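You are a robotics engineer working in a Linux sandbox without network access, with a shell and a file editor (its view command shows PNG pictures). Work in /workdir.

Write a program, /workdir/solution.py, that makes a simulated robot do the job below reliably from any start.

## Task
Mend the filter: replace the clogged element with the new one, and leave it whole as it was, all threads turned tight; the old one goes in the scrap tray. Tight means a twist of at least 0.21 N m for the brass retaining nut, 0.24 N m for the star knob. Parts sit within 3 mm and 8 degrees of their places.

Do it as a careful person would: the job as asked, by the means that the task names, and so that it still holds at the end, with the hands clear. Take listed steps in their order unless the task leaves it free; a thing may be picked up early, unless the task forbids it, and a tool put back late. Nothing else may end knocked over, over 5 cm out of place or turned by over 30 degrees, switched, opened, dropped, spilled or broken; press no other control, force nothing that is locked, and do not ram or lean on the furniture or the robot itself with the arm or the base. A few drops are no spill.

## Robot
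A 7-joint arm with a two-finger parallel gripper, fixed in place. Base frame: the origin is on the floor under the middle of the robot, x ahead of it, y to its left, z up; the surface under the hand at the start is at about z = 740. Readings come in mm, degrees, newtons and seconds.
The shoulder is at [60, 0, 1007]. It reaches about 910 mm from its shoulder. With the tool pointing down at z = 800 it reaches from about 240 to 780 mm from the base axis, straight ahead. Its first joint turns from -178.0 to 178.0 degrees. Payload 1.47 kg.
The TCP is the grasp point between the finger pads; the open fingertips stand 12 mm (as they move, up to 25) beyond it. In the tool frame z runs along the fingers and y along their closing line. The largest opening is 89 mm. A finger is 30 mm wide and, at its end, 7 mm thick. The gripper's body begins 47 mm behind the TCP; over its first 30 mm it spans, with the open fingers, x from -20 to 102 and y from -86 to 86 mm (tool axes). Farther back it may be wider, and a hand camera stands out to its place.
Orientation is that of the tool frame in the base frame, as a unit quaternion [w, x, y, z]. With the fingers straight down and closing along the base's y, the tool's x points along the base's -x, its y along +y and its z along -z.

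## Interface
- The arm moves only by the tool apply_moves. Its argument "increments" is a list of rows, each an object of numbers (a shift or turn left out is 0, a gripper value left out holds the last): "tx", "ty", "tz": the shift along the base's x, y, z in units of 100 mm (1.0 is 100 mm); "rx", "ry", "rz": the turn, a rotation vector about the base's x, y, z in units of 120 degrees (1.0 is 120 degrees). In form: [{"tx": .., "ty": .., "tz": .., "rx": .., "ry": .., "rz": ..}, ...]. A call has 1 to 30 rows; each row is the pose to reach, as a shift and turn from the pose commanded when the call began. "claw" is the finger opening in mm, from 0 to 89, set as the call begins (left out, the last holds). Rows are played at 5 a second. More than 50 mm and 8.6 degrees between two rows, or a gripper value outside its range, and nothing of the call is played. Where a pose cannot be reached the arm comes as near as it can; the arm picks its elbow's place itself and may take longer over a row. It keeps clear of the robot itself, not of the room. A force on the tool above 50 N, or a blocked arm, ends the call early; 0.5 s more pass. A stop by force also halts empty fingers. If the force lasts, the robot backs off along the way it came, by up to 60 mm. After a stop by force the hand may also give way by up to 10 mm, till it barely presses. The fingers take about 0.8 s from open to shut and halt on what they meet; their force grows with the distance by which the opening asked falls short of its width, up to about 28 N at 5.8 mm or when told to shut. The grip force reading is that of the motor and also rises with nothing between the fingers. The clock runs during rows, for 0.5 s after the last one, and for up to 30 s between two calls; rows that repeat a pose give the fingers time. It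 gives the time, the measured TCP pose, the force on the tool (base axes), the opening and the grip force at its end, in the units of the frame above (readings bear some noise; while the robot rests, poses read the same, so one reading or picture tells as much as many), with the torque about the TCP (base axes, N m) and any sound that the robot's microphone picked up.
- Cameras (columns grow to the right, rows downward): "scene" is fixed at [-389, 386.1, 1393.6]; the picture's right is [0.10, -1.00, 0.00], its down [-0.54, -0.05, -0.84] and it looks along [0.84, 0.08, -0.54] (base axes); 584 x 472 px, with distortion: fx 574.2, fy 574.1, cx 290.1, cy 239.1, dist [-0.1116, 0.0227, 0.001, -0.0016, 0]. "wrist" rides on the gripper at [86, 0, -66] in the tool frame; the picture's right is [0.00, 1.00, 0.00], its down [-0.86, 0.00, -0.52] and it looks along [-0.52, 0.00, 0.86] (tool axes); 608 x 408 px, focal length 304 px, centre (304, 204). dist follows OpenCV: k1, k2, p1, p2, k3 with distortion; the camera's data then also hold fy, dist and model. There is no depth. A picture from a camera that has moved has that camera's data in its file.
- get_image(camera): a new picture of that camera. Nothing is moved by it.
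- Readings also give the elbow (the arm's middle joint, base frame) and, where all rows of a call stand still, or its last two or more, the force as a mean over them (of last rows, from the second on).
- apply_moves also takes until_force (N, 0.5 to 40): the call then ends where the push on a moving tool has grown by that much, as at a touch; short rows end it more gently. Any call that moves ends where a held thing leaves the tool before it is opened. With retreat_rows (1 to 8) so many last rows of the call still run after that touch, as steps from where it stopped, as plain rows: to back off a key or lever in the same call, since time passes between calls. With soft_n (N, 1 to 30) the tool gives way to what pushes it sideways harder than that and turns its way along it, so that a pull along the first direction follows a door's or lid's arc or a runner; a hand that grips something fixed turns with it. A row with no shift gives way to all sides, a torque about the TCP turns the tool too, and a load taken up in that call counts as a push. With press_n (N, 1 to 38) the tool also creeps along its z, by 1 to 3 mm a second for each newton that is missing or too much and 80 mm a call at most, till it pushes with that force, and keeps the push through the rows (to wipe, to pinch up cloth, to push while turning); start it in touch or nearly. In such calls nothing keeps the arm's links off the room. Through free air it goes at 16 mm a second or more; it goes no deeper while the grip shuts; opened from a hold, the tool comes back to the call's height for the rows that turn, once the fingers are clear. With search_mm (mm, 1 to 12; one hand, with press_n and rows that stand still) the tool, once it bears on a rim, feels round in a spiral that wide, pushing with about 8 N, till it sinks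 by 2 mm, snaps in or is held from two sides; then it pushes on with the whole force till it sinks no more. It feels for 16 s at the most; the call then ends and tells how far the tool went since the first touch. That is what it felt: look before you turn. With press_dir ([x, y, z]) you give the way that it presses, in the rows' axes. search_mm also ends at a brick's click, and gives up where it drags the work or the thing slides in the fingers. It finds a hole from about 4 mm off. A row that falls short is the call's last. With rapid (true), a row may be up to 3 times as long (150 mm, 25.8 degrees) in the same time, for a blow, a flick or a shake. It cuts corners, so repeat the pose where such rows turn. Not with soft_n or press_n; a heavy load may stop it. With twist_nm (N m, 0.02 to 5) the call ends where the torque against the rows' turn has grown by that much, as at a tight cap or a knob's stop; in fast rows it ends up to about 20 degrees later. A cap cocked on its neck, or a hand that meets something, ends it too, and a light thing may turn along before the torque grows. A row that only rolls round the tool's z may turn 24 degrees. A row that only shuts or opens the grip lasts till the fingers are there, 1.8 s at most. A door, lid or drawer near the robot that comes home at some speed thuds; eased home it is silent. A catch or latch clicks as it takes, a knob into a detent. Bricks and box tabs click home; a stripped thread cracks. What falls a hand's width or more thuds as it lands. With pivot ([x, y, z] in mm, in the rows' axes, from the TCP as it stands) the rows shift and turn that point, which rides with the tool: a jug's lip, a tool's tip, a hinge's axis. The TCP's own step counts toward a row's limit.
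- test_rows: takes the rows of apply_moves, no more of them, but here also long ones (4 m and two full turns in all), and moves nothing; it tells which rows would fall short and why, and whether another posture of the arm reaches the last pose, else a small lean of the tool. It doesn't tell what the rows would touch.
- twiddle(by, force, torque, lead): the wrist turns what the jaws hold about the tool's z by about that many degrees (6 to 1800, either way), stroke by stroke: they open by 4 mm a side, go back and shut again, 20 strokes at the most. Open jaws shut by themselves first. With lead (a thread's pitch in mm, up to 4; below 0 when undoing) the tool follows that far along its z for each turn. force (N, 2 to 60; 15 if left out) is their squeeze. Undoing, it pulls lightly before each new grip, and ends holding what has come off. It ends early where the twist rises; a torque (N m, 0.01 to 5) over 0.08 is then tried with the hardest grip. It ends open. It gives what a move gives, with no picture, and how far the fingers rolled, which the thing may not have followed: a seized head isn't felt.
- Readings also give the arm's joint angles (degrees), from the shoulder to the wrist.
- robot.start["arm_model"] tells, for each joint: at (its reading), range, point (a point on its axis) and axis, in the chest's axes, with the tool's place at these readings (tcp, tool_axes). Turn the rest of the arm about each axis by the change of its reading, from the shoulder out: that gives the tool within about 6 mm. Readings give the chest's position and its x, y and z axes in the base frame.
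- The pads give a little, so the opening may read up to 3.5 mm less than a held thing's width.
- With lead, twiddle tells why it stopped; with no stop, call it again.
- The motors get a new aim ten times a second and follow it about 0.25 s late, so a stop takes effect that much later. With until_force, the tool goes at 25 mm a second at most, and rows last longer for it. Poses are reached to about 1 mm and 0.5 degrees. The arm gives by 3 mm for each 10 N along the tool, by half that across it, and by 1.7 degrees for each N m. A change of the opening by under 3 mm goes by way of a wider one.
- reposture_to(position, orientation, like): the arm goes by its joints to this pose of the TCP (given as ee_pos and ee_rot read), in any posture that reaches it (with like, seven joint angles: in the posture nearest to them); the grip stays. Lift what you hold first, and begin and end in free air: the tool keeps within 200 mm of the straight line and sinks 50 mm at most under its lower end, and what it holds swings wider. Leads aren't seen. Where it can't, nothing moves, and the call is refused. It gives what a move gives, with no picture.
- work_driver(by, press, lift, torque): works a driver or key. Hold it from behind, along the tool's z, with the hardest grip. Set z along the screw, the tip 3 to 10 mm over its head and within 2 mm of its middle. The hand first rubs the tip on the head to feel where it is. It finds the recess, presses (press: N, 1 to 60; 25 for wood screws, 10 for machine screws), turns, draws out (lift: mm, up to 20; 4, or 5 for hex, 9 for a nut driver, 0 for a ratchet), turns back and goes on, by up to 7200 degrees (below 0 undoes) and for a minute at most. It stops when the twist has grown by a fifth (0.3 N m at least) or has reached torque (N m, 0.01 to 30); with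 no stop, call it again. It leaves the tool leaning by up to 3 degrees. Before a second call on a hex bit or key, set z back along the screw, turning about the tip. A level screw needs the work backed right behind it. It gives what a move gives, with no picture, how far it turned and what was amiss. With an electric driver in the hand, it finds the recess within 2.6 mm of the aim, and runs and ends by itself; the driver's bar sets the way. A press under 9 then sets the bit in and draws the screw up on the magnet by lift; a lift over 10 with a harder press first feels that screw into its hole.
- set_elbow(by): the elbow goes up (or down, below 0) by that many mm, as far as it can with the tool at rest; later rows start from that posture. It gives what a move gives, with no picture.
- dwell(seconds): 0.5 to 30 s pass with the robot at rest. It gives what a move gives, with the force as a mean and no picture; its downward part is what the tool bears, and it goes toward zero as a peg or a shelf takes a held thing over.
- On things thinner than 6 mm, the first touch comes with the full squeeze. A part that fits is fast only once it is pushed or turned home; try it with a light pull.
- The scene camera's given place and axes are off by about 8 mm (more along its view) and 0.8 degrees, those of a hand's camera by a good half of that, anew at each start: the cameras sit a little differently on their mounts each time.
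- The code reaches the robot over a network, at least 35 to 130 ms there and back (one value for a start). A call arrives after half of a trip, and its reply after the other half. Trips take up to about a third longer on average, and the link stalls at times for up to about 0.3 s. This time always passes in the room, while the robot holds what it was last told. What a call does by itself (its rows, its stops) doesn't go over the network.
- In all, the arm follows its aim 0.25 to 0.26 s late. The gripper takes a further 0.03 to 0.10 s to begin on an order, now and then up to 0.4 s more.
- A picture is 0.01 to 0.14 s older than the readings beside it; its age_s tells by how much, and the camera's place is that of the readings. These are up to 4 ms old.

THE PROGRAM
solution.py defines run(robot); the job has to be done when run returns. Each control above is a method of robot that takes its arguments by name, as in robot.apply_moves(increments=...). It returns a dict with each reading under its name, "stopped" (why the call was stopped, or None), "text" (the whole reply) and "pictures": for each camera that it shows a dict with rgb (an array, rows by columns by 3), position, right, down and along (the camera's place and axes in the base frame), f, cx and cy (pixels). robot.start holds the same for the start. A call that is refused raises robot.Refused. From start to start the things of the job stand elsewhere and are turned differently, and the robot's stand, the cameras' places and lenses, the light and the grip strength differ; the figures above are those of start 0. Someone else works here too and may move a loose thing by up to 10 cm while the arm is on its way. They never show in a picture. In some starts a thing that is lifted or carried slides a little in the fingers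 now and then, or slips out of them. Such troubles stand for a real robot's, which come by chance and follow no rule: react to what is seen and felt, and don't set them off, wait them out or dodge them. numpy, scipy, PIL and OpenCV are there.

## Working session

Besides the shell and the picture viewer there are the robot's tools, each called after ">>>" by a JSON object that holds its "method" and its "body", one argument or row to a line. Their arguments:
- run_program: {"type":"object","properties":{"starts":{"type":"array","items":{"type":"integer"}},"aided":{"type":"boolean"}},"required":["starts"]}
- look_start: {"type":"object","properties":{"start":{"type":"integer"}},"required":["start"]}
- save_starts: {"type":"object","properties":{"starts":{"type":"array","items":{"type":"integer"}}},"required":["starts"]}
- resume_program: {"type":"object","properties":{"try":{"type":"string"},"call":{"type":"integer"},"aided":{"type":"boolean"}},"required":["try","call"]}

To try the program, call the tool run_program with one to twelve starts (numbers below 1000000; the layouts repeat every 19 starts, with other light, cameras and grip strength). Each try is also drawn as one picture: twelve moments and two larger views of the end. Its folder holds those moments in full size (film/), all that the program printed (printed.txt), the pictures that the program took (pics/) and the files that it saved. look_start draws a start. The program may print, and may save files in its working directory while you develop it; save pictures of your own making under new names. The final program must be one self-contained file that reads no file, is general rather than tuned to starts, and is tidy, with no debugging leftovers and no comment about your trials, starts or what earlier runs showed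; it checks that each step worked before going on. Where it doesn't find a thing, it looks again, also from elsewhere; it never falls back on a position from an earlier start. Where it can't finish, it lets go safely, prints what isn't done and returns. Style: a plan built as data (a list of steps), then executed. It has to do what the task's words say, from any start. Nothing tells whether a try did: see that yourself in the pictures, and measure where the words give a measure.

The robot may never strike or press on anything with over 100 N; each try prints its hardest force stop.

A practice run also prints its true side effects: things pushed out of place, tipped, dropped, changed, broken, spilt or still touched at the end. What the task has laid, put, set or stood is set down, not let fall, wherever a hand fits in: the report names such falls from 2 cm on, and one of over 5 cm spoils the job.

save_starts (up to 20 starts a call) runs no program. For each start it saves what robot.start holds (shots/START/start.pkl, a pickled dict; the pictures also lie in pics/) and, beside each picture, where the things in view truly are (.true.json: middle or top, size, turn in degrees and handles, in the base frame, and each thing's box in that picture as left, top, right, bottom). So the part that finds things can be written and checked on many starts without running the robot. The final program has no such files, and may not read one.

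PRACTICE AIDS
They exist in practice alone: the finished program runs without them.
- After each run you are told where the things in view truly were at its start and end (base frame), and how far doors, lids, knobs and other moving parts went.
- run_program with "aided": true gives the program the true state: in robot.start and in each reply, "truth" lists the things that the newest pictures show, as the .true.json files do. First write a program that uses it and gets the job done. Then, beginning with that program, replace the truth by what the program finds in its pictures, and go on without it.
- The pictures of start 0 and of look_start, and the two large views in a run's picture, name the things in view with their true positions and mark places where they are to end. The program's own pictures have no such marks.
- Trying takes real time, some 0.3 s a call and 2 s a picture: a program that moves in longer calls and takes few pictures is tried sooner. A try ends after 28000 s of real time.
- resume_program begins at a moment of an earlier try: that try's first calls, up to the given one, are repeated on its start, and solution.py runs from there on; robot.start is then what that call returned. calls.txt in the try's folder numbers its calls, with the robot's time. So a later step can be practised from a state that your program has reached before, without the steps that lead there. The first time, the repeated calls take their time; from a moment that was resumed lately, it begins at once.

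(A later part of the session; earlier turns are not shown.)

```bash
cd /workdir; cat my/p4_job.py
```

```text
# ---------------------------------------------------------------------------------------------
# The job
# ---------------------------------------------------------------------------------------------

BOARD_TOP = 740.0 - TABLE   # a first guess; the filter's pictures give the true height
TWIST = 0.4                 # N m, what both threads are tightened to
IN_LINE = 12                # degrees between a part's axis and the fingers that count as in line
PLAY = 18                   # how much wider than a part the fingers open to take it
STROKE = 216                # degrees of one turn of the wrist on a thread
NUDGES = [(0, 0), (0, 0), *circle(1.1, 5), (0, 0), *circle(2.1, 9)]     # where a part feels for the rod


def lean(held):
    """The angle, about the closing line, between a held part's axis and the fingers."""
    return np.degrees(np.arctan2(-held.axis[0], -held.axis[2]))


def hovering(point):
    """A tool pose high over a point, in free air."""
    return tool_pose(at_height(point, 1120), outward(point), 10)


class Job:
    def __init__(self, robot):
        self.robot, self.arm = robot, Arm(robot)
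        self.mount = self.arm.pose.inverse() @ camera_pose(robot.start["pictures"]["wrist"])
        self.parts = make_parts()
        self.bench = None
        self.held = None        # the part in the hand
        self.in_hand = None     # its pose in the tool's frame
        self.steep = False      # whether close looks are taken steeply; changes when a search has failed

    @property
    def load(self):
        """The held part's pose."""
        return self.arm.pose @ self.in_hand

    # -- Moving

    def move(self, *goals, **options):
        """Move, and make sure that what is held stays. Returns whether an asked-for touch came."""
        stopped = self.arm.move(*goals, **options)
        if self.held and (self.arm.gap < self.held.width - 8 or "left the" in (stopped or "")):
            part, self.held = self.held, None
            raise Trouble(f"the {part.name} slipped out of the fingers")
        if stopped and "until_force" not in options:
            raise Trouble(f"the arm was stopped: {stopped}")
        if goals and not stopped and self.arm.fell_short and np.linalg.norm(self.arm.aim.p - goals[-1].p) > 5:
            raise OutOfReach("the arm falls short of its goal")
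        return bool(stopped)

    def clearance(self, poses, gaps=None, but=None, loaded=True):
        """How far the arm, and what it holds, stay from all else at these poses."""
        spheres = hand_spheres(gaps or [self.arm.gap])
        if self.held and loaded:
            spheres = np.r_[spheres, np.insert(self.in_hand.to_world(self.held.solid.points[::3]), 3, 0, axis=1)]
        spheres = np.concatenate([np.r_[np.c_[q.to_world(spheres[:, :3]), spheres[:, 3]], forearm_spheres(q)]
                                  for q in poses])
        return self.bench.clearance(spheres[:, :3], spheres[:, 3], but)

    def travel(self, goal, settle=2):
        """Go to a pose. If a joint comes near its end, go there anew from a better posture."""
        with suppress(OutOfReach):
            self.go(goal, settle)
            if self.arm.joint_room > 10:
                return
        self.unwind()
        self.go(goal, settle)

    def unwind(self):
        """Bring the elbow back on top, high above the filter."""
        above = hovering(self.bench.rod(0))
        self.go(above, settle=0)
        with suppress(self.robot.Refused):
            self.arm.straighten(above)

    def go(self, goal, settle):
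        """Go to a pose by the lowest way that is clear."""
        def raised(pose, z):
            pose = pose.at_height(max(z, pose.p[2]))
            for _ in range(30):
                if stretch(pose) > 628:
                    pose = pose.shifted(-5 * direction(outward(pose.p)))
            return pose

        start = self.arm.aim
        needed = min(18, self.clearance([start, goal]) - 2)
        heights = np.arange(max(start.p[2], goal.p[2]), 1180, 20)
        for route in [[goal]] + [[raised(start, z), raised(goal, z), goal] for z in heights]:
            poses = self.arm.path(route, 15)
            if not poses or min(map(stretch, poses)) > 200 and self.clearance(poses) > needed:
                self.move(*route, settle=settle)
                return
        raise Trouble("there is no clear way for the arm")

    def open_to(self, gap):
        if abs(self.arm.gap - gap) > 3:
            self.arm.grip(gap)

    # -- Looking

    def picture(self):
        """The hand camera's view, less the fingers."""
        tool = self.arm.pose
        view = View(self.robot.get_image(camera="wrist")["pictures"]["wrist"], tool @ self.mount, tool)
        return view.without([tool.to_world(finger) for finger in finger_hulls(self.arm.gap)])

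    def look(self):
        """The hand camera's view past the fingers and what they hold."""
        return self.picture().without([self.held.corners(self.load)] if self.held else [])

    def views(self, wishes, but=None):
        """Pictures from those viewpoints, each a target, distance, facing and pitch, that can be had."""
        if not self.held:
            self.open_to(89)
        ray = self.mount.R @ unit(np.array([0, -0.3 if self.held else 0, 1]))
        for target, distance, facing, wished in wishes:
            for pitch in sorted(range(0, 41, 10), key=lambda pitch: abs(pitch - wished)):
                pose = tool_pose(target, facing, pitch)
                pose = pose.shifted(-pose.R @ (self.mount.p + distance * ray))
                if (within_reach(pose) and stretch(pose) > 300 and self.clearance([pose]) > 25
                        and (not but or self.bench.in_sight((pose @ self.mount).p, target[None, None], but))):
                    with suppress(OutOfReach):
                        self.travel(pose)
                    yield self.look()
                    break

    def overviews(self):
        """Pictures of the bench from one side after the other."""
        away = heading(self.bench.frame.R[:, 1])
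        return self.views((self.bench.at(x, y, 0).p, distance, away + aside, 20) for x, y, distance, aside in (
            (0, 60, 430, 0), (-170, 110, 330, 35), (170, 60, 330, -35), (-120, -40, 330, -70),
            (120, -40, 330, 70), (0, 170, 330, 0), (-200, 200, 330, 90), (200, 200, 330, -90)))

    def examine(self, thing, point):
        """Look at a point from three sides. Returns whether the thing is there; if so, notes how it lies."""
        views = []
        for asides in ((100, 80, 120, 60), (0, 25, -25), (-100, -80, -120, -60)):
            wishes = ((point, distance + 2 * thing.radius, outward(point) + aside, 20 if self.steep else 0)
                      for aside, distance in product(asides, (150, 220)))
            views += islice(self.views(wishes, thing), 1)
        spots = point + [(x, y, 0) for x, y in product(range(-20, 21, 5), repeat=2)]
        score, pose = self.bench.best_guess(thing, views, spots, 5) if views else (0, None)
        if score > FOUND:
            self.bench.put(thing, pose)
        return score > FOUND

    def seek(self, thing):
        """Search the whole bench for a thing, and examine whatever looks like it."""
        spacing = int(np.clip(thing.radius / 2.5, 7, 16))
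        spots = self.bench.grid(range(-350, 371, spacing), range(-180, 361, spacing))
        for view in chain([self.look()], self.overviews()):
            score, pose = self.bench.best_guess(thing, [view], spots, spacing)
            if score > LIKELY:
                point = pose.to_world(thing.middle)
                if self.examine(thing, point):
                    return
                spots = spots[level_distance(spots.T, point) > 20]
        self.steep = not self.steep
        raise Trouble(f"the {thing.name} is nowhere to be seen")

    def find(self, thing, needed=LIKELY):
        """Update a thing's pose: from where the hand is, else from all round its place, else seek it."""
        if thing.pose is not None:
            if self.bench.recognise(thing, self.look(), needed):
                return
            if self.bench.on_rod(thing):
                self.find(self.bench.filter)
            if self.examine(thing, thing.centre):
                return
        self.seek(thing)

    def inspect(self):
        """Measure how the held part sits between the fingers: most likely as it did, else sunk
        straight down, and only if the picture plainly says so shifted and tilted anyhow."""
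        part, view = self.held, self.picture()
        down = unit(-view.tool.R[2] * [1, 0, 1])
        hinge = Pose(self.in_hand.to_world(UP * part.pinch), turn(swing(UP, down)))

        def sitting(x):
            """From a shift across, sideways and down, a tilt between the pads and a spin."""
            slide, spin = np.insert(x[..., :4], [3, 4], 0, axis=-1), np.insert(x[..., 4:], [0] * 5, 0, axis=-1)
            return hinge @ Pose.of(slide) @ (hinge.inverse() @ self.in_hand @ Pose.of(spin))

        def score(rows, coarse):
            return part.solid.match(view, view.tool @ sitting(rows), 2 * coarse)

        def fitted(across, sunk, tilts, odds):
            seeds = np.array(list(product(across, [0], sunk, tilts, range(0, max(part.period, 1), 18))))
            free = seeds.std(0) > 0
            row, _ = climb(score, seeds, free * (2, 0, 2, 4, 8))
            x, _ = fit_edges([part.solid], [view], lambda x, _: self.mount.inverse() @ sitting(row + x),
                             np.where(free, (1, 1, 1, 1.5, 3), (0.7, 0.4, 0.2, 0.3, 3)), (3, 2))
            value = score((row + x)[None], 0.25)[0] * part.solid.sharpness(view, view.tool @ sitting(row + x))
            return odds * value, sitting(row + x)

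        sunk = range(-12, int(part.height / 3) + 16, 4)
        value, pose = best_of([fitted([0], [0], [0], 1), fitted([0], sunk, [0], 0.92),
                               fitted(range(-12, 13, 4), sunk, range(-32, 33, 8), 0.68)])
        if value < 0.06:
            raise Trouble(f"the {part.name} does not sit well in the fingers")
        self.in_hand = pose

    # -- Finding the filter

    def sightings(self):
        """Pictures that may show the filter: the fixed camera's, and the hand's from all round."""
        first = outward(self.arm.pose.p)
        for bearing in (first, 45, 0, 90, -45, -90):
            if bearing != first:
                with suppress(OutOfReach):
                    self.move(tool_pose(at_height(SHOULDER + 430 * direction(bearing), 1130), bearing, 20), settle=2)
            picture = self.robot.get_image(camera="scene")["pictures"]["scene"]
            yield View(picture, camera_pose(picture))
            yield self.look()

    def find_filter(self):
        """Find the filter roughly, then measure it and the hand camera's mount together."""
        self.open_to(89)
        self.move(self.arm.aim.at_height(max(self.arm.aim.p[2], 1120)))
        everywhere = np.array([(x, y, BOARD_TOP) for x in range(-400, 900, 12) for y in range(-850, 850, 12)])
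        for view in self.sightings():
            frame, score = find_housing(view, everywhere, 12)
            if score < 0.13:
                continue
            with suppress(self.robot.Refused):
                self.arm.straighten(hovering(frame.p))
            with suppress(OutOfReach):
                self.move(hovering(frame.p), settle=2)
            frame, score = find_housing(self.look(), everywhere[np.linalg.norm(everywhere - frame.p, axis=1) < 90], 8)
            if score > 0.2:
                self.calibrate(frame)
                return
        raise Trouble("the filter is nowhere to be seen")

    def calibrate(self, frame):
        views = []
        for aside, ahead, height, pitch in ((100, -30, 240, 14), (90, 0, 178, 0), (0, 35, 195, -18),
                                            (-90, 0, 178, 0), (-100, -30, 240, 14)):
            facing = outward(frame.p) + aside
            with suppress(OutOfReach):
                self.move(tool_pose(frame.p + ahead * direction(facing) + height * UP, facing, pitch), settle=3)
            views.append(self.look())

        def relative(x, view):
            return (view.tool @ self.mount @ Pose.of(x[4:])).inverse() @ frame @ Pose.of([*x[:3], 0, 0, x[3]])

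        x, share = fit_edges([PLATE, HOUSING], views, relative, (5, 5, 3, 2, 5, 5, 5, 0.6, 0.6, 0.6),
                             reaches=(20, 14, 8, 4, 3, 2))
        if share < 0.5:
            raise Trouble("the filter's outline does not fit its pictures")
        self.mount = self.mount @ Pose.of(x[4:])
        self.bench = Bench(frame @ Pose.of([*x[:3], 0, 0, x[3]]), list(self.parts.values()))
        for name in ("knob", "cover", "nut", "old"):
            self.parts[name].pose = self.bench.at(0, 0, self.parts[name].seat)

    def survey(self):
        """Find the leaflet, the tray and the new element."""
        self.bench.mark_leaflet(list(islice(self.overviews(), 1)))
        for thing in (self.parts["new"], self.bench.tray):
            self.find(thing)

    # -- Picking up and setting down

    def pinching(self, part, pose, facing, pitch, offset=0):
        """The tool pose that pinches a part resting at `pose`, with the fingertips off the surface
        and, if it is to be stood up from this hold, short of its foot."""
        angle = abs(lean(tool_pose(UP, facing, pitch).inverse() @ pose))
        pinch = part.pinch if angle < IN_LINE else min(part.pinch, 0.7 * part.height)
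        tool = tool_pose(pose.to_world(UP * pinch), facing, pitch) @ Pose.of([offset, 0, -14, 0, 0, 0])
        floor = pose.to_world(part.middle) - UP * part.stature(angle_between(pose.axis, UP))
        for point, normal in [(floor, UP)] + [(pose.p, pose.axis)] * int(angle < 60):
            tips = tool.to_world(fingertips(part.width))
            tool = tool.shifted(normal * max(0, 3.5 - ((tips - point) @ normal).min()))
        return tool

    def has_room(self, tool, part, slack, play=PLAY):
        """Whether the hand, open by `play` more than the part's width, can come to this pose along its fingers."""
        way = [tool, tool.backed(30), tool.backed(60)]
        return all(map(within_reach, way)) and self.clearance(way, [part.width, part.width + play], part, False) > slack

    def plan_grasp(self, part, suits):
        """The tool pose that pinches a part as nearly in line with it as there is room for, and the
        opening for it; None if there is none. In tight places the pads grip off their middle."""
        usual = self.rod_facing() if self.bench.on_rod(part) else outward(part.centre)
        if abs(part.pose.axis[2]) < 0.9:
            facings = heading(part.pose.axis) + np.array([0, 180])
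        elif part.period:
            facings = heading(part.pose.R[:, 0]) + np.arange(18, 360, 36)
        else:
            facings = usual + np.arange(0, 360, 15)
        options = []
        for pose, facing, pitch in product(part.either_way(), facings, range(-40, 61, 5)):
            tool = tool_pose(pose.p, facing, pitch)
< truncated lines 297-366 >
...     self.shut_on(part)
        self.take(part)

    def release(self, pose):
        """Let go of the held part, which is to rest at this pose, back off and see where it is."""
        part, self.held = self.held, None
        part.pose = pose
        self.arm.grip(part.width + 14)
        self.move(self.arm.aim.backed(60), step=20, settle=2)
        if abs(lean(self.in_hand)) < IN_LINE or not self.examine(part, part.centre):
            self.find(part, LIKELY if self.bench.on_rod(part) else CERTAIN)

    def carrying(self, centre, facing, tilt=0.0):
        """The tool pose that puts the held part's centre at a point, with its axis at this tilt."""
        tool = tool_pose(centre, facing, tilt - lean(self.in_hand))
        return tool.shifted(-tool.R @ self.in_hand.to_world(self.held.middle))

    def putting(self, spot, facing, tilt):
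        """The tool pose at which the held part, or else a fingertip, meets the surface at a spot."""
        floor = self.bench.floor(spot)
        tool = self.carrying(at_height(spot, floor + self.held.stature(tilt)), facing, tilt)
        return tool.shifted(UP * max(0, floor - tool.to_world(fingertips(self.held.width))[:, 2].min()))

    def plan_rest(self, spots, for_good):
        """The spot, facing and tilt at which to rest the held part: as upright as can be and,
        unless it is to stay there, with room for a better hold."""
        part = self.held
        tilts = [sign * tilt for tilt in part.tilts if tilt % 90 == 0 for sign in (1, -1)[:1 + bool(tilt)]]
        for tilt in (tilt for tilt in tilts if -46 < tilt - lean(self.in_hand) < 61):
            for slack, spot, aside in product((14, 4), spots[:40], sorted(range(-105, 106, 15), key=abs)):
                facing = outward(spot) + aside
                tool = self.putting(spot, facing, tilt)
                if not (self.has_room(tool.shifted(UP * 2.5), part, slack) and within_reach(tool.shifted(UP * 20))
                        and self.clearance([tool.shifted(UP * 5)]) > slack):
                    continue
                if tilt == 0 or for_good or self.has_room(
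                        self.pinching(part, tool @ self.in_hand, facing + 180 * (tilt < 0), 60), part, slack):
                    return spot, facing, tilt
        raise Trouble(f"there is no place to set the {part.name} down")

    def set_down(self, spots, for_good=False):
        """Lower the held part onto the first of the spots that has room, till it touches."""
        part = self.held
        for _ in range(5):
            spot, facing, tilt = self.plan_rest(spots, for_good)
            self.travel(self.putting(spot, facing, tilt).shifted(UP * 25))
            self.inspect()
            if self.plan_rest(spots, for_good)[2] != tilt:
                continue
            goal = self.putting(spot, facing, tilt)
            touched = (self.move(goal.shifted(UP * 8), step=5, until_force=3)
                       or self.move(goal.shifted(-UP * 8), step=2.5, until_force=3))
            if touched and self.arm.pose.p[2] < goal.p[2] + 6:
                rest = self.carrying(at_height(spot, self.bench.floor(spot) + part.stature(tilt)), facing, tilt)
                self.release(rest @ self.in_hand)
                return
            self.move(self.arm.aim.shifted(UP * 30), step=20)
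            before = self.in_hand.p
            self.inspect()
            if touched and np.linalg.norm(self.in_hand.p - before) < 4:
                spots = [other for other in spots if level_distance(other, spot) > part.radius]
        raise Trouble(f"the {part.name} finds no rest")

    # -- Putting a part on the rod

    def rod_facing(self):
        """The facing at which the hand camera looks along the filter's plate."""
        along = heading(self.bench.filter.pose.R[:, 0])
        return min((along, along + 180), key=lambda facing: abs(wrap(facing - outward(self.bench.rod(0)) - 10)))

    def over_rod(self, foot):
        """The tool pose that holds the part on the rod's axis with its foot at this height."""
        return self.carrying(self.bench.rod(foot) + self.held.middle, self.rod_facing())

    def has_good_hold(self):
        """Whether the held part can be taken all the way down the rod as it sits in the fingers."""
        part = self.held
        return abs(lean(self.in_hand)) < IN_LINE and self.clearance(
            [self.over_rod(part.thread_start)], [part.width, part.width + 14], loaded=False) > 1.5

    def bring_over_rod(self, part):
        """Hold a part over the rod's tip, setting it down for a new hold as often as it takes."""
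        for _ in range(8):
            self.pick(part)
            if self.has_good_hold():
                self.travel(self.over_rod(ROD_TIP + 14))
                self.inspect()
                self.find(self.bench.filter)
                if self.has_good_hold():
                    self.travel(self.over_rod(ROD_TIP + 14), settle=0)
                    return
            self.set_down(self.bench.free_spots(part))
        raise Trouble(f"the {part.name} does not get in line with the fingers")

    def lower_onto_rod(self, part):
        """Lower the part to its seat or its thread. Where it catches, measure again and try beside."""
        foot = ROD_TIP + 2
        for x, y in NUDGES:
            above = self.over_rod(foot + 3).shifted([x, y, 0])
            rise = min(2 * level_distance(above.p, self.arm.aim.p), 20)
            if foot < ROD_TIP + 2 or rise > 8:
                above = above.shifted(UP * rise)
                self.move(self.arm.aim.at_height(above.p[2]), step=5, until_force=12)
            self.move(above, step=5, settle=2, until_force=8)
            goal = self.over_rod(part.thread_start - 9).shifted([x, y, 0])
            touched = self.move(goal, step=3, until_force=7)
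            self.inspect()
            self.bench.recognise(self.bench.filter, self.look())
            foot = self.bench.height_of(self.load.p)
            if touched and foot < part.thread_start + 2.5 and level_distance(self.load.p, self.bench.rod(0)) < 4:
                return
            if not self.has_good_hold():
                break
        raise Trouble(f"the {part.name} does not go over the rod")

    # -- Threads

    def regrip(self, part, wrist):
        """Take a new hold of a part on the rod, with the wrist near this angle."""
        self.open_to(part.width + 13)
        angle = wrist_angle(self.arm.aim) - wrist
        if part.period:
            angle = 36 * round(angle / 36)
        if abs(angle) > 5:
            self.arm.roll(angle)
        hold = self.bench.rod(self.bench.height_of(part.pose.p) + part.pinch + 14)
        self.move(tool_pose(hold, attitude(self.arm.aim)[0]), step=5, settle=2)
        self.shut_on(part)

    def stroke(self, part, angle, **options):
        """Turn a gripped part along its thread. Returns whether the twist ended the stroke."""
        height = self.bench.height_of(part.pose.p)
        rise = np.clip(height + part.pitch * angle / 360, part.seat, max(height, part.thread_start)) - height
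        stopped = self.arm.roll(angle, rise, **options)
        part.pose = part.pose @ Pose.of([0, 0, rise, 0, 0, angle])
        return bool(stopped)

    def is_threaded(self, part):
        """Pull lightly on a gripped part."""
        before = self.arm.pose.p[2]
        if self.move(self.arm.aim.shifted(UP * 4.5), step=1.5, until_force=5):
            return True
        if self.arm.pose.p[2] < before + 1.2:
            self.move(self.arm.aim.shifted(-UP * 4.5), step=1.5)
            return True
        part.pose = part.pose.shifted(UP * 4.5)
        return False

    def unscrew(self, part):
        for _ in range(20):
            self.regrip(part, STROKE / 2)
            self.stroke(part, STROKE)
            near_the_end = self.bench.height_of(part.pose.p) > part.thread_start - 0.4 * part.pitch
            if near_the_end and not self.is_threaded(part):
                return
        raise Trouble(f"the {part.name} does not come off its thread")

    def start_thread(self, part):
        """Turn a part under light pressure till its thread has caught."""
        for _ in range(5):
            self.regrip(part, -STROKE / 2)
            self.stroke(part, -STROKE, pace=12, press_n=3, twist_nm=0.15)
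            if self.is_threaded(part):
                return
            self.move(self.arm.aim.shifted(-UP * 4.5), step=1.5, until_force=3)
            part.pose = part.pose.at_height(self.bench.rod(part.thread_start)[2])
        raise Trouble(f"the thread of the {part.name} does not catch")

    def run_down(self, part):
        """Turn a part down to its seat, slowly at the end."""
        for _ in range(20):
            self.regrip(part, -STROKE / 2)
            near = self.bench.height_of(part.pose.p) - part.seat < 1.7 * part.pitch
            if self.stroke(part, -STROKE, pace=8 if near else 22, twist_nm=0.12):
                return
        raise Trouble(f"the {part.name} does not come to a stop")

    def tighten(self, part):
        """Turn in small steps till the twist is reached or the fingers slip."""
        for _ in range(3):
            self.arm.grip(part.width + 13)
            idle = self.arm.twist
            self.regrip(part, -STROKE / 4)
            twists = []
            while len(twists) < 30 and max(twists, default=0) < TWIST:
                self.arm.roll(-4)
                twists.append(self.arm.twist - idle)
            if max(twists) > 1.3 * part.tight:
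                print(f"The {part.name} is turned tight, to {max(twists):.2f} N m.")
                return
        raise Trouble(f"the {part.name} does not get tight")

    # -- The steps of the plan

    def take_off(self, name):
        """Take a part off the filter and rest it on the board."""
        part = self.parts[name]
        self.pick(part)
        self.set_down(self.bench.free_spots(part))
        if self.bench.on_rod(part):
            raise Trouble(f"the {part.name} is still on the filter")

    def scrap(self, name):
        part, tray = self.parts[name], self.bench.tray
        try:
            self.pick(part)
        except Trouble:
            if part.pose is not None and self.bench.in_tray(part):
                return
            raise
        self.travel(self.carrying(tray.centre + UP * 110, outward(tray.centre), lean(self.in_hand)))
        self.find(tray)
        self.set_down([tray.pose.to_world(np.array([x, y, 0])) for x, y in product((0, -22, 22), repeat=2)], True)
        self.check_tray(name)

    def check_tray(self, name):
        part = self.parts[name]
        self.find(self.bench.tray)
        self.find(part)
        if not self.bench.in_tray(part):
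            raise Trouble(f"the {part.name} is not in the tray")

    def is_fitted(self, part, height):
        return self.bench.on_rod(part) and self.bench.height_of(part.pose.p) < height + 3.5

    def check_fitted(self, part, height):
        if not self.is_fitted(part, height):
            raise Trouble(f"the {part.name} does not sit where it should on the filter")

    def put_on(self, name):
        """Lower a part over the rod till it rests on its seat or on the start of its thread."""
        part = self.parts[name]
        self.bring_over_rod(part)
        self.lower_onto_rod(part)
        self.release(self.load)
        self.check_fitted(part, part.thread_start)

    def screw_tight(self, name):
        part = self.parts[name]
        if not self.is_fitted(part, part.thread_start):
            self.put_on(name)
        self.approach(part)
        self.check_fitted(part, part.thread_start)
        self.start_thread(part)
        self.run_down(part)
        self.tighten(part)
        self.arm.grip(part.width + 14)
        self.move(self.arm.aim.backed(60), step=20, settle=2)
        self.find(part)
        self.check_fitted(part, part.seat)

    def stand_back(self):
        """Leave the hand above the bench, and see from there that the old element is still in the tray."""
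        next(self.overviews(), None)
        try:
            self.check_tray("old")
        except Trouble:
            self.scrap("old")
        next(self.overviews(), None)

    # -- When a step goes wrong

    def put_away(self):
        """Rest the held part on the board: with care if that works, else by touch alone."""
        part = self.held
        rise = max(0, ROD_TIP + 14 - self.bench.height_of(self.load.p))
        self.move(self.arm.aim.shifted(UP * rise), step=5, until_force=15)
        try:
            self.set_down(self.bench.free_spots(part))
        except Trouble:
            if self.held:
                spot = self.bench.free_spots(part)[0]
                self.travel(tool_pose(spot + UP * (part.height + 50), outward(spot)))
                self.move(self.arm.aim.at_height(spot[2]), step=3, until_force=3)
                self.held = None

    def back_off(self):
        """Get the hand empty and into free air."""
        with suppress(Trouble, self.robot.Refused):
            self.move(settle=3)
            if self.held:
                self.put_away()
        if self.held:
            self.arm.move(self.arm.aim.shifted(-UP * 300), step=4, until_force=3)
            self.held = None
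        self.arm.grip(min(89, max(self.arm.gap + 14, 50)))
        self.arm.move(self.arm.aim.backed(30), step=5, until_force=15)

    def give_up(self):
        self.arm.move(self.arm.aim.at_height(max(1000, self.arm.aim.p[2])), step=5, until_force=15)


@dataclass
class Step:
    aim: str
    action: callable
    arguments: tuple = ()


PLAN = [
    Step("find the filter", Job.find_filter),
    Step("find the new element and the tray", Job.survey),
    Step("unscrew the star knob", Job.take_off, ("knob",)),
    Step("lift the cover off", Job.take_off, ("cover",)),
    Step("unscrew the retaining nut", Job.take_off, ("nut",)),
    Step("put the clogged element in the scrap tray", Job.scrap, ("old",)),
    Step("put the new element on", Job.put_on, ("new",)),
    Step("put the retaining nut on", Job.put_on, ("nut",)),
    Step("turn the retaining nut tight", Job.screw_tight, ("nut",)),
    Step("put the cover on", Job.put_on, ("cover",)),
    Step("put the star knob on", Job.put_on, ("knob",)),
    Step("turn the star knob tight", Job.screw_tight, ("knob",)),
    Step("check the result with the hand clear", Job.stand_back),
]


def carry_out(job, step, attempts=6):
    for _ in range(attempts):
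        try:
            step.action(job, *step.arguments)
            return True
        except (Trouble, job.robot.Refused) as trouble:
            print(f"{step.aim}: {trouble}")
            job.back_off()
    return False


def run(robot):
    job = Job(robot)
    for i, step in enumerate(PLAN):
        if not carry_out(job, step):
            job.give_up()
            print("Not done: " + "; ".join(left.aim for left in PLAN[i:]))
            return
    print("The filter has its new element and both threads are tight.")
```

```bash
cd /workdir; sed -n 290,372p my/p4_job.py; cat my/dev_tail.py; cat my/x_drop2.py; cat my/st.sh; cat my/build.sh
```

```text
        elif part.period:
            facings = heading(part.pose.R[:, 0]) + np.arange(18, 360, 36)
        else:
            facings = usual + np.arange(0, 360, 15)
        options = []
        for pose, facing, pitch in product(part.either_way(), facings, range(-40, 61, 5)):
            tool = tool_pose(pose.p, facing, pitch)
            angle = abs(lean(tool.inverse() @ pose))
            if (angle < 100 or not part.reversible) and suits(tool):
                options.append((angle + abs(wrap(facing - usual)) / 12, pose, facing, pitch))
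        options.sort(key=lambda option: option[0])
        for slack, play, offsets in ((14, PLAY, [0]), (4, PLAY, [0]), (1, 8, [0, 8, -8])):
            for (_, *option), offset in product(options, offsets):
                tool = self.pinching(part, *option, offset)
                if self.has_room(tool, part, slack, play):
                    return tool, part.width + play
        return None, None

    def approach(self, part):
        """Bring the open fingers round a part, checking on the way that it is still there. One that
        is hidden from close by, but is found again in the same place, is taken by touch."""
        if part.pose is None:
            self.find(part)
        barred, confirmed = [], False
        for _ in range(6):
            grasp, opening = self.plan_grasp(part, lambda tool: all(turned(tool, other) > 25 for other in barred))
            if grasp is None:
                raise Trouble(f"the {part.name} lies where the hand cannot get at it")
            if self.arm.wound_up:
                self.unwind()
            self.open_to(opening)
            self.travel(grasp.backed(60))
            before, touched = part.centre, False
            if not confirmed:
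                self.find(part)
                grasp, opening = self.plan_grasp(part, lambda tool: turned(tool, self.arm.aim) < 20)
            if grasp is not None and np.linalg.norm(grasp.backed(60).p - self.arm.aim.p) < 15:
                self.open_to(opening)
                self.travel(grasp.backed(45), settle=0)
                before = part.centre
                touched = self.move(grasp, step=5, settle=2, until_force=5)
                if not touched and (confirmed or self.bench.recognise(part, self.look())
                                    and level_distance(part.centre, before) < 3):
                    return
                self.move(grasp.backed(60), step=20, settle=2)
                self.find(part)
            confirmed = level_distance(part.centre, before) < 3
            if touched and confirmed:
                barred.append(grasp)
        raise Trouble(f"the fingers do not get round the {part.name}")

    def shut_on(self, part):
        opening = self.arm.gap
        if abs(self.arm.grip(0) - part.width) > 4:
            self.arm.grip(opening)
            raise Trouble(f"the fingers missed the {part.name}")

    def take(self, part):
        """Lift a part clear of the rod or the surface. The shut fingers have centred and squared it."""
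        rise = ROD_TIP + 12 - self.bench.height_of(part.pose.p) if self.bench.on_rod(part) else 25
        seen = min((self.arm.pose.inverse() @ pose for pose in part.either_way()), key=lambda q: q.axis[2])
        squared = turn(swing(seen.axis, seen.axis * [1, 0, 1])) @ seen.R
        self.in_hand = Pose(seen.to_world(UP * part.pinch) * [1, 0, 1] - part.pinch * squared[:, 2], squared)
        self.held, part.pose = part, None
        if self.move(self.arm.aim.shifted(UP * rise), step=5, until_force=12):
            self.move(self.arm.aim.shifted(-UP * rise), step=4, until_force=15)
            self.release(self.load)
            raise Trouble(f"the {part.name} does not come free")

    def pick(self, part):
        if self.held is part:
            return
        self.approach(part)
        if part.pitch and self.bench.on_rod(part):
            self.unscrew(part)
        else:
            self.shut_on(part)
        self.take(part)

    def release(self, pose):
        """Let go of the held part, which is to rest at this pose, back off and see where it is."""
        part, self.held = self.held, None
        part.pose = pose


# ======================= development harness (not part of the final file) =======================
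import pickle as _pk, time as _tm, sys as _sys
_N={'knob':'star knob','cover':'filter cover','nut':'brass retaining nut','old':'clogged element','new':'element','filter':'filter head'}
_S=dict(n=0,calls=0,truth={},log=open('log.txt','w'),job=None,pic=None)
def _L(*a):
    j=_S['job']; print(f"[{_S['calls']} t{j.arm.state['t']:.0f}]" if j else '',*a,file=_S['log'],flush=True)
class _Rob:
    def __init__(s,r): s.r=r; s.start=r.start; s.Refused=r.Refused
    def __getattr__(s,n):
        f=getattr(s.r,n)
        def g(**k):
            r=f(**k); _S['calls']+=1
            if n=='get_image':
                _S['pic']=list(r['pictures'].values())[0]; _S['truth']={t['name']:t for t in r.get('truth',[]) if 'centre' in t}
            else:
                o={a:b for a,b in k.items() if a!='increments'}
                if r.get('stopped') or 'short' in r['text'] or 'reach' in r['text'] or 'press_n' in k or 'sound' in r['text'] or n!='apply_moves':
                    _L('  CALL',n,o if n=='apply_moves' else '',r['ee_pos'],'F',r['ft_force'],'T',r['wrist_torque'][2],'gap',r['finger_gap'],'|',r['stopped'],'|',' '.join(l for l in r['text'].split('\n') if not l.split(':')[0] in('t','ee_pos','ee_rot','ft_force','wrist_torque','finger_gap','grip_force','joint angles','elbow','chest position','chest axes','truth','mean force'))[:400])
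                _S.setdefault('trace',[]).append((r['t'],o,r['ee_pos'],r['ee_rot'],r['ft_force'],r['wrist_torque'],r['finger_gap'],r['grip_force'],r['joint angles'],r['stopped']))
            return r
        return g
def _key(job,th):
    for k,p in job.parts.items():
        if p is th: return k
    return 'tray' if th.name=='scrap tray' else 'filter'
def _err(job,th,pose):
    t=_S['truth'].get(_N.get(_key(job,th),'scrap tray'))
    if pose is None or t is None: return 'no truth' if pose is not None else None
    return f"err {(pose.to_world(th.middle)-t['centre']).round(1)} tilt {angle_between(pose.axis,UP):.1f}/{t['tilt']}"
def _wrap(cls,name,after=None,before=None):
    f=getattr(cls,name)
    def g(s,*a,**k):
        if before: before(s,*a,**k)
        r=f(s,*a,**k)
        if after: after(s,r,*a,**k)
        return r
    setattr(cls,name,g)
def _look(j,v):
    _S['n']+=1; who='/'.join(_sys._getframe(i).f_code.co_name for i in (4,3)).replace('g/',''); d=dict(_S['pic']); T=lambda q:None if q is None else (q.p,q.R)
    d.update(p=v.tool.p,R=v.tool.R,gap=j.arm.gap,truth=_S['truth'],mount=T(j.mount),bench=T(j.bench and j.bench.frame),parts={k:T(p.pose) for k,p in j.parts.items()},tray=T(j.bench and j.bench.tray.pose),filter=T(j.bench and j.bench.filter.pose),
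      leaflet=T(j.bench.leaflet[0].pose) if j.bench and j.bench.leaflet else None,held=j.held and _key(j,j.held),in_hand=T(j.in_hand),who=who,call=_S['calls'])
    _pk.dump(d,open(f"v{_S['n']:03d}.pkl",'wb'))
_wrap(Job,'picture',_look)
def _judge(th,r,p,v): _S.setdefault('sc',[]).append((round(float(r[0]),2),round(angle_between(r[1].axis,UP))))
_wrap(Thing,'judge',_judge)
def _rec(b,r,th,v,*a):
    j=_S['job']; k=_key(j,th); sc=_S.pop('sc',[None])[-1]
    if k=='filter':
        t=_S['truth'].get('filter head'); _S['fil']=f"(filter {sc and sc[0]} at {b.frame.to_local(th.pose.p)[:2].round(1)} e{t and round(level_distance(t['centre'],th.pose.p),1)})"
        if _sys._getframe(2).f_code.co_name=='recognise' and r: return
    _L(f"v{_S['n']} recognise",k,r,sc,*([] if k=='filter' else [_err(j,th,th.pose),th.pose is not None and b.frame.to_local(th.pose.p).round(1)]),_S.pop('fil',''))
_wrap(Bench,'recognise',_rec)
_wrap(Bench,'best_guess',lambda b,r,th,vs,*a:_L(f"v{_S['n']} guess{len(vs)}",_key(_S['job'],th),round(r[0],2),_S.pop('sc',None),_err(_S['job'],th,r[1]),r[1] and b.frame.to_local(r[1].to_world(th.middle)).round()))
_climb=climb
def climb(*a,**k):
    r=_climb(*a,**k); _S['climb']=r[1]; return r
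_fh=find_housing
def find_housing(*a):
    r=_fh(*a); _L('housing',r[0] and (r[0].p.round(1),round(heading(r[0].R[:,0]),1)),round(r[1],2)); return r
_wrap(Job,'inspect',lambda j,r:_L(f"v{_S['n']} inspect",_key(j,j.held),round(_S['climb'],2),'was',_S['was'],'now',j.in_hand.p.round(1),round(lean(j.in_hand),1),_err(j,j.held,j.arm.pose@j.in_hand),'gap',j.arm.gap),lambda j:_S.update(was=(j.in_hand.p.round(1),round(float(lean(j.in_hand)),1))))
_wrap(Job,'calibrate',lambda j,r,f:_L('calibrated',j.bench.frame.p.round(2),round(heading(j.bench.frame.R[:,0]),2),j.mount.p.round(2),_S['truth'].get('filter cover',{}).get('centre')))
_wrap(Job,'plan_grasp',lambda j,r,p,s:_L('grasp',_key(j,p),*([None] if r[0] is None else [r[0].p.round(1),'wrist',round(wrist_angle(r[0])),'lean',round(lean(r[0].inverse()@p.pose)),'play',round(r[1]-p.width)])))
_wrap(Job,'plan_rest',lambda j,r,s,g:_L('rest',j.bench.frame.to_local(r[0]).round(),round(wrap(outward(r[0])-r[1])),r[2]))
_wrap(Job,'stroke',lambda j,r,p,a,**k:_L('stroke',_key(j,p),a,k,r,'h',round(j.bench.height_of(p.pose.p),1),'F',j.arm.force,'T',j.arm.twist,'gap',j.arm.gap))
_wrap(Arm,'roll',lambda a,r,x,*_,**k:abs(x)<5 and _L('  tw',a.twist))
_wrap(Job,'unwind',lambda j,r:_L('UNWOUND',_S['q'],'->',j.arm.state['joint angles'],'held',j.held and j.held.name),lambda j:_S.update(q=j.arm.state['joint angles']))
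_co=carry_out
def carry_out(job,step):
    _L('==== STEP',step.aim); _S['job']=job
    r=_co(job,step); _pk.dump(_S.get('trace'),open('trace.pkl','wb')); return r
_print=print
def print(*a,**k):
    if 'file' not in k: _L('PRINT',*a)
    _print(*a,**k)
_run=run
def run(robot):
    np.set_printoptions(legacy='1.25',suppress=True)
    _run(_Rob(robot)); print('t',_S['job'].arm.state['t'],'calls',_S['calls'],'pics',_S['n'])

# ---- practice only: drop parts on purpose
_R=np.random.default_rng(); _D=dict(drop=False)
def _tr(j,p): j.robot.get_image(camera='wrist'); t=_S['truth'].get(_N[_key(j,p)]); return t and (t['centre'],t['tilt'])
_wrap(Job,'release',lambda j,r,q:_L('RELEASE',_D['pre'],_tr(j,_D['p'])),lambda j,q:_D.update(p=j.held,pre=_tr(j,j.held)))
def _stress(j,name):
    p=j.parts[name]
    j.bring_over_rod(p)
    t=_S['truth'].get(_N[name]); _L('OVER ROD',name,t and t['tilt'])
    if not _D['drop']:
        j.set_down(j.bench.free_spots(p)); return
    _D['drop']=False
    spots=j.bench.free_spots(p); spot=spots[_R.integers(min(8,len(spots)))]; j.steep=bool(_R.integers(2))
    aims=[j.bench.tray.pose.p,j.bench.rod(0)]+[q.pose.p for q in j.parts.values() if q.pose is not None and q is not p]
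    to=unit(at_height(min(aims,key=lambda q:level_distance(q,spot)*_R.uniform(.6,1.4))-spot,0))
    g=tool_pose(spot+UP*(p.height+_R.uniform(70,130)),outward(spot),_R.uniform(-10,25)); j.travel(g)
    j.arm.move(g.shifted(to*_R.uniform(15,40)),step=40,claw=float(p.width+12)); j.arm.grip(0); _L('DROPPED',name,'steep',j.steep)
    j.move(settle=1)
def run(robot):
    np.set_printoptions(legacy='1.25',suppress=True)
    j=Job(_Rob(robot)); res=[]
    for st in PLAN[:6]: 
        if not carry_out(j,st): return
    lost=set()
    for name in _ORDER:
        if name in lost: continue
        _L('==== STEP stress',name); _D['drop']=True; t0=j.arm.state['t']; ok=_co(j,Step('stress '+name,_stress,(name,)),5); res.append((name,ok,round(j.arm.state['t']-t0)))
        if not ok: lost.add(name); j.give_up(); break
    _pk.dump(_S.get('trace'),open('trace.pkl','wb')); print(res)
_ORDER=['nut','knob','nut','new','nut','knob','cover','nut']
#!/bin/bash
# st.sh run n [lines]: the n-th stress step, compact
awk -v n=$2 '/STEP/{ if($0~/stress/)k++ } k==n' /workdir/runs/$1/log.txt | grep -v "recognise filter True" | sed "s/array//; s/  */ /g; s/stopped in row \([0-9]*\): the force on the tool changed.*/TOUCH r\1/; s/joints allow.*//; s/CALL apply_moves//; s/recognise/rec/; s/'until_force'/uf/; s/(filter.*//; s/was ((\(.*\)) now/\1 ->/; s/ t[0-9]*\]/]/" | cut -c1-${4:-200} | head -${3:-40}
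#!/bin/bash
cd /workdir; cat my/p1_motion.py my/p2_vision.py my/p3_world.py my/p4_job.py > solution.py
[ "$1" = final ] || cat my/dev_tail.py $1 >> solution.py
python3 -m py_compile solution.py && wc -l solution.py
```

```bash
cd /workdir; cat runs/029_start2004/printed.txt | tail -40; echo ------; cat runs/029_start1011/printed.txt | tail -40; grep -n "out of reach\|UNWOUND" runs/029_start2004/log.txt | head -30 | cut -c1-400;  grep -n "out of reach\|UNWOUND" runs/029_start1011/log.txt | head -30 | cut -c1-400
```

```text
stress nut: the retaining nut slipped out of the fingers
stress knob: the star knob slipped out of the fingers
stress nut: the retaining nut slipped out of the fingers
stress nut: the arm falls short of its goal
stress nut: the arm falls short of its goal
stress nut: the arm falls short of its goal
stress nut: the retaining nut slipped out of the fingers
[('nut', True, 97), ('knob', True, 96), ('nut', False, 285)]
------
stress nut: the retaining nut slipped out of the fingers
stress knob: the star knob slipped out of the fingers
stress nut: the retaining nut slipped out of the fingers
stress new: the new element slipped out of the fingers
stress nut: the retaining nut slipped out of the fingers
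stress nut: the arm falls short of its goal
stress nut: the arm falls short of its goal
stress nut: the arm falls short of its goal
stress nut: the arm falls short of its goal
[('nut', True, 84), ('knob', True, 144), ('nut', True, 85), ('new', True, 84), ('nut', False, 131)]
15:[35 t75] UNWOUND [80.4, 32.9, -52.8, 90.7, 27.6, 70.0, 77.7] -> [81.9, 3.3, -16.5, 90.8, 1.3, 76.1, -0.8] held None
149:[345 t671] UNWOUND [51.7, 19.3, 32.5, 137.0, -175.9, 33.6, 166.1] -> [64.5, 3.1, 1.9, 90.9, -0.3, 76.0, 0.3] held None
153:[350 t683] UNWOUND [132.3, 26.5, -44.1, 134.4, 171.9, 34.2, -154.8] -> [69.0, 3.1, -3.0, 91.0, 0.3, 75.9, -0.2] held None
156:[356 t693]   CALL apply_moves {} [145.4, 542.2, 929.9] F [-0.1, 0.0, -1.2] T 0.03 gap 31.7 | None | out of reach, approached as far as the arm can: row 9 (row 9: the arm can't take that pose from this posture; short by 5.0 mm and 1.0 degrees) joints allow a turn about the tool's z of: [360.0, -70.0]
157:[357 t696]   CALL apply_moves {} [259.7, 491.8, 1100.9] F [0.1, 0.0, -0.5] T 0.03 gap 31.3 | None | out of reach, approached as far as the arm can: row 8 (row 8: joint 6, 7 at its end (1 is at the shoulder); short by 18.0 mm and 3.0 degrees) joints allow a turn about the tool's z of: [350.0, 0.0]
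160:[360 t702]   CALL apply_moves {} [262.9, 481.1, 1099.0] F [-0.1, -0.5, -0.1] T 0.04 gap 31.3 | None | out of reach, approached as far as the arm can: row 3 (row 3: joint 6, 7 at its end (1 is at the shoulder); short by 10.0 mm and 7.0 degrees) joints allow a turn about the tool's z of: [360.0, 0.0]
161:[361 t704]   CALL apply_moves {} [263.0, 481.2, 1099.8] F [-0.1, 0.3, -0.5] T 0.01 gap 31.3 | None | out of reach, approached as far as the arm can: row 2 (row 2: joint 6, 7 at its end (1 is at the shoulder); short by 12.0 mm and 4.0 degrees) joints allow a turn about the tool's z of: [360.0, 0.0]
164:[368 t718]   CALL apply_moves {} [352.3, 369.8, 836.9] F [-0.2, 0.3, -0.9] T -0.02 gap 88.9 | None | out of reach, approached as far as the arm can: row 8 (row 8: joint 6, 7 at its end (1 is at the shoulder); short by 4.0 mm and 8.0 degrees) joints allow a turn about the tool's z of: [360.0, 0.0]
165:[369 t720]   CALL apply_moves {} [284.8, 470.0, 1074.3] F [0.1, 0.5, -0.4] T -0.01 gap 88.9 | None | out of reach, approached as far as the arm can: row 8 (row 8: joint 6, 7 at its end (1 is at the shoulder); short by 12.0 mm and 1.0 degrees) joints allow a turn about the tool's z of: [360.0, 0.0]
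171:[383 t750]   CALL apply_moves {} [303.1, 428.6, 941.6] F [0.4, 0.3, -1.4] T -0.02 gap 31.1 | None | out of reach, approached as far as the arm can: row 14 (row 14: joint 6, 7 at its end (1 is at the shoulder); short by 8.0 mm and 5.0 degrees) joints allow a turn about the tool's z of: [360.0, 0.0]
172:[384 t753]   CALL apply_moves {} [285.0, 467.0, 1059.3] F [0.7, 0.7, -0.8] T -0.01 gap 31.1 | None | out of reach, approached as far as the arm can: row 5 (row 5: joint 6, 7 at its end (1 is at the shoulder); short by 26.0 mm and 4.0 degrees) joints allow a turn about the tool's z of: [360.0, 0.0]
179:[396 t770]   CALL apply_moves {} [358.9, 383.5, 849.4] F [0.4, -0.9, -0.1] T -0.01 gap 88.8 | None | out of reach, approached as far as the arm can: row 7 (row 7: joint 6, 7 at its end (1 is at the shoulder); short by 2.0 mm and 6.0 degrees) joints allow a turn about the tool's z of: [360.0, 0.0]
180:[397 t772]   CALL apply_moves {} [291.2, 466.3, 1069.9] F [-0.6, 0.4, -0.1] T 0.0 gap 88.8 | None | out of reach, approached as far as the arm can: row 8 (row 8: joint 6, 7 at its end (1 is at the shoulder); short by 21.0 mm and 2.0 degrees) joints allow a turn about the tool's z of: [360.0, 0.0]
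187:[414 t812]   CALL apply_moves {} [311.2, 434.1, 940.2] F [-0.1, -0.7, 0.5] T -0.01 gap 31.2 | None | out of reach, approached as far as the arm can: row 14 (row 14: joint 6, 7 at its end (1 is at the shoulder); short by 11.0 mm and 7.0 degrees) joints allow a turn about the tool's z of: [360.0, 0.0]
188:[415 t815]   CALL apply_moves {} [284.1, 469.0, 1057.7] F [0.1, -0.7, -1.1] T 0.03 gap 31.2 | None | out of reach, approached as far as the arm can: row 5 (row 5: joint 6, 7 at its end (1 is at the shoulder); short by 28.0 mm and 4.0 degrees) joints allow a turn about the tool's z of: [360.0, 0.0]
195:[427 t831]   CALL apply_moves {} [359.3, 378.8, 849.5] F [0.2, 0.7, -0.6] T 0.0 gap 88.9 | None | out of reach, approached as far as the arm can: row 7 (row 7: joint 6, 7 at its end (1 is at the shoulder); short by 2.0 mm and 3.0 degrees) joints allow a turn about the tool's z of: [360.0, 0.0]
196:[428 t834]   CALL apply_moves {} [290.0, 468.3, 1069.8] F [-0.3, -0.2, 0.5] T -0.02 gap 88.9 | None | out of reach, approached as far as the arm can: row 8 (row 8: joint 6, 7 at its end (1 is at the shoulder); short by 20.0 mm and 2.0 degrees) joints allow a turn about the tool's z of: [360.0, 0.0]
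15:[35 t76] UNWOUND [87.3, -15.0, -99.7, 117.2, -17.1, 61.3, 106.8] -> [14.3, -24.2, 0.3, 118.2, 0.2, 75.9, -0.4] held None
134:[319 t581] UNWOUND [99.5, 23.9, -62.8, 121.6, 2.7, 53.4, 106.5] -> [14.2, -24.1, 0.4, 118.1, 0.1, 76.0, -0.3] held None
217:[480 t874]   CALL apply_moves {} [389.1, 304.6, 845.7] F [-0.3, -0.5, 0.5] T 0.03 gap 88.9 | None | out of reach, approached as far as the arm can: row 13 (row 13: joint 3, 7 at its end (1 is at the shoulder); short by 3.0 mm and 6.0 degrees) joints allow a turn about the tool's z of: [360.0, 0.0]
218:[481 t878]   CALL apply_moves {} [395.6, 271.1, 889.9] F [-0.2, -0.1, 0.6] T 0.0 gap 88.9 | None | out of reach, approached as far as the arm can: row 3 (row 3: joint 3, 7 at its end (1 is at the shoulder); short by 21.0 mm and 3.0 degrees) joints allow a turn about the tool's z of: [360.0, 0.0]
219:[483 t879]   CALL apply_moves {} [396.7, 274.0, 886.7] F [1.2, 0.5, -0.1] T -0.06 gap 88.9 | None | out of reach, approached as far as the arm can: row 2 (row 2: joint 3, 7 at its end (1 is at the shoulder); short by 8.0 mm and 5.0 degrees) joints allow a turn about the tool's z of: [360.0, 0.0]
220:[484 t880]   CALL apply_moves {} [402.0, 245.7, 925.3] F [0.4, -0.5, -0.2] T 0.0 gap 88.9 | None | out of reach, approached as far as the arm can: row 3 (row 3: joint 3, 7 at its end (1 is at the shoulder); short by 26.0 mm and 4.0 degrees) joints allow a turn about the tool's z of: [360.0, 0.0]
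221:[486 t881]   CALL apply_moves {} [412.5, 281.1, 877.4] F [0.3, 0.0, -0.3] T -0.01 gap 88.9 | None | out of reach, approached as far as the arm can: row 13 (row 13: joint 3, 5 at its end (1 is at the shoulder); short by 3.0 mm and 4.0 degrees) joints allow a turn about the tool's z of: [280.0, -60.0]
222:[487 t885]   CALL apply_moves {} [421.4, 199.9, 983.9] F [0.4, -0.5, -0.6] T 0.03 gap 88.9 | None | out of reach, approached as far as the arm can: row 5 (row 5: joint 3, 5 at its end (1 is at the shoulder); short by 19.0 mm and 3.0 degrees) joints allow a turn about the tool's z of: [310.0, -30.0]
226:[490 t886]   CALL apply_moves {} [424.4, 180.3, 1011.5] F [0.4, -0.1, 0.5] T 0.0 gap 88.9 | None | out of reach, approached as far as the arm can: row 3 (row 3: joint 3, 5 at its end (1 is at the shoulder); short by 35.0 mm and 5.0 degrees) joints allow a turn about the tool's z of: [320.0, -30.0]
229:[494 t896]   CALL apply_moves {} [421.1, 166.9, 1053.0] F [0.7, -0.3, -0.7] T -0.01 gap 88.9 | None | out of reach, approached as far as the arm can: row 2 (row 2: joint 3, 5 at its end (1 is at the shoulder); short by 19.0 mm and 3.0 degrees) joints allow a turn about the tool's z of: [320.0, -20.0]
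232:[498 t901]   CALL apply_moves {} [418.5, 157.8, 1088.1] F [0.1, 0.8, -1.0] T 0.02 gap 88.9 | None | out of reach, approached as far as the arm can: row 2 (row 2: joint 3, 5 at its end (1 is at the shoulder); short by 15.0 mm and 3.0 degrees) joints allow a turn about the tool's z of: [320.0, -20.0]
235:[502 t906]   CALL apply_moves {} [415.3, 150.5, 1117.8] F [0.2, -0.1, 0.6] T -0.01 gap 88.9 | None | out of reach, approached as far as the arm can: row 2 (row 2: joint 3, 5 at its end (1 is at the shoulder); short by 25.0 mm and 5.0 degrees) joints allow a turn about the tool's z of: [330.0, -20.0]
```

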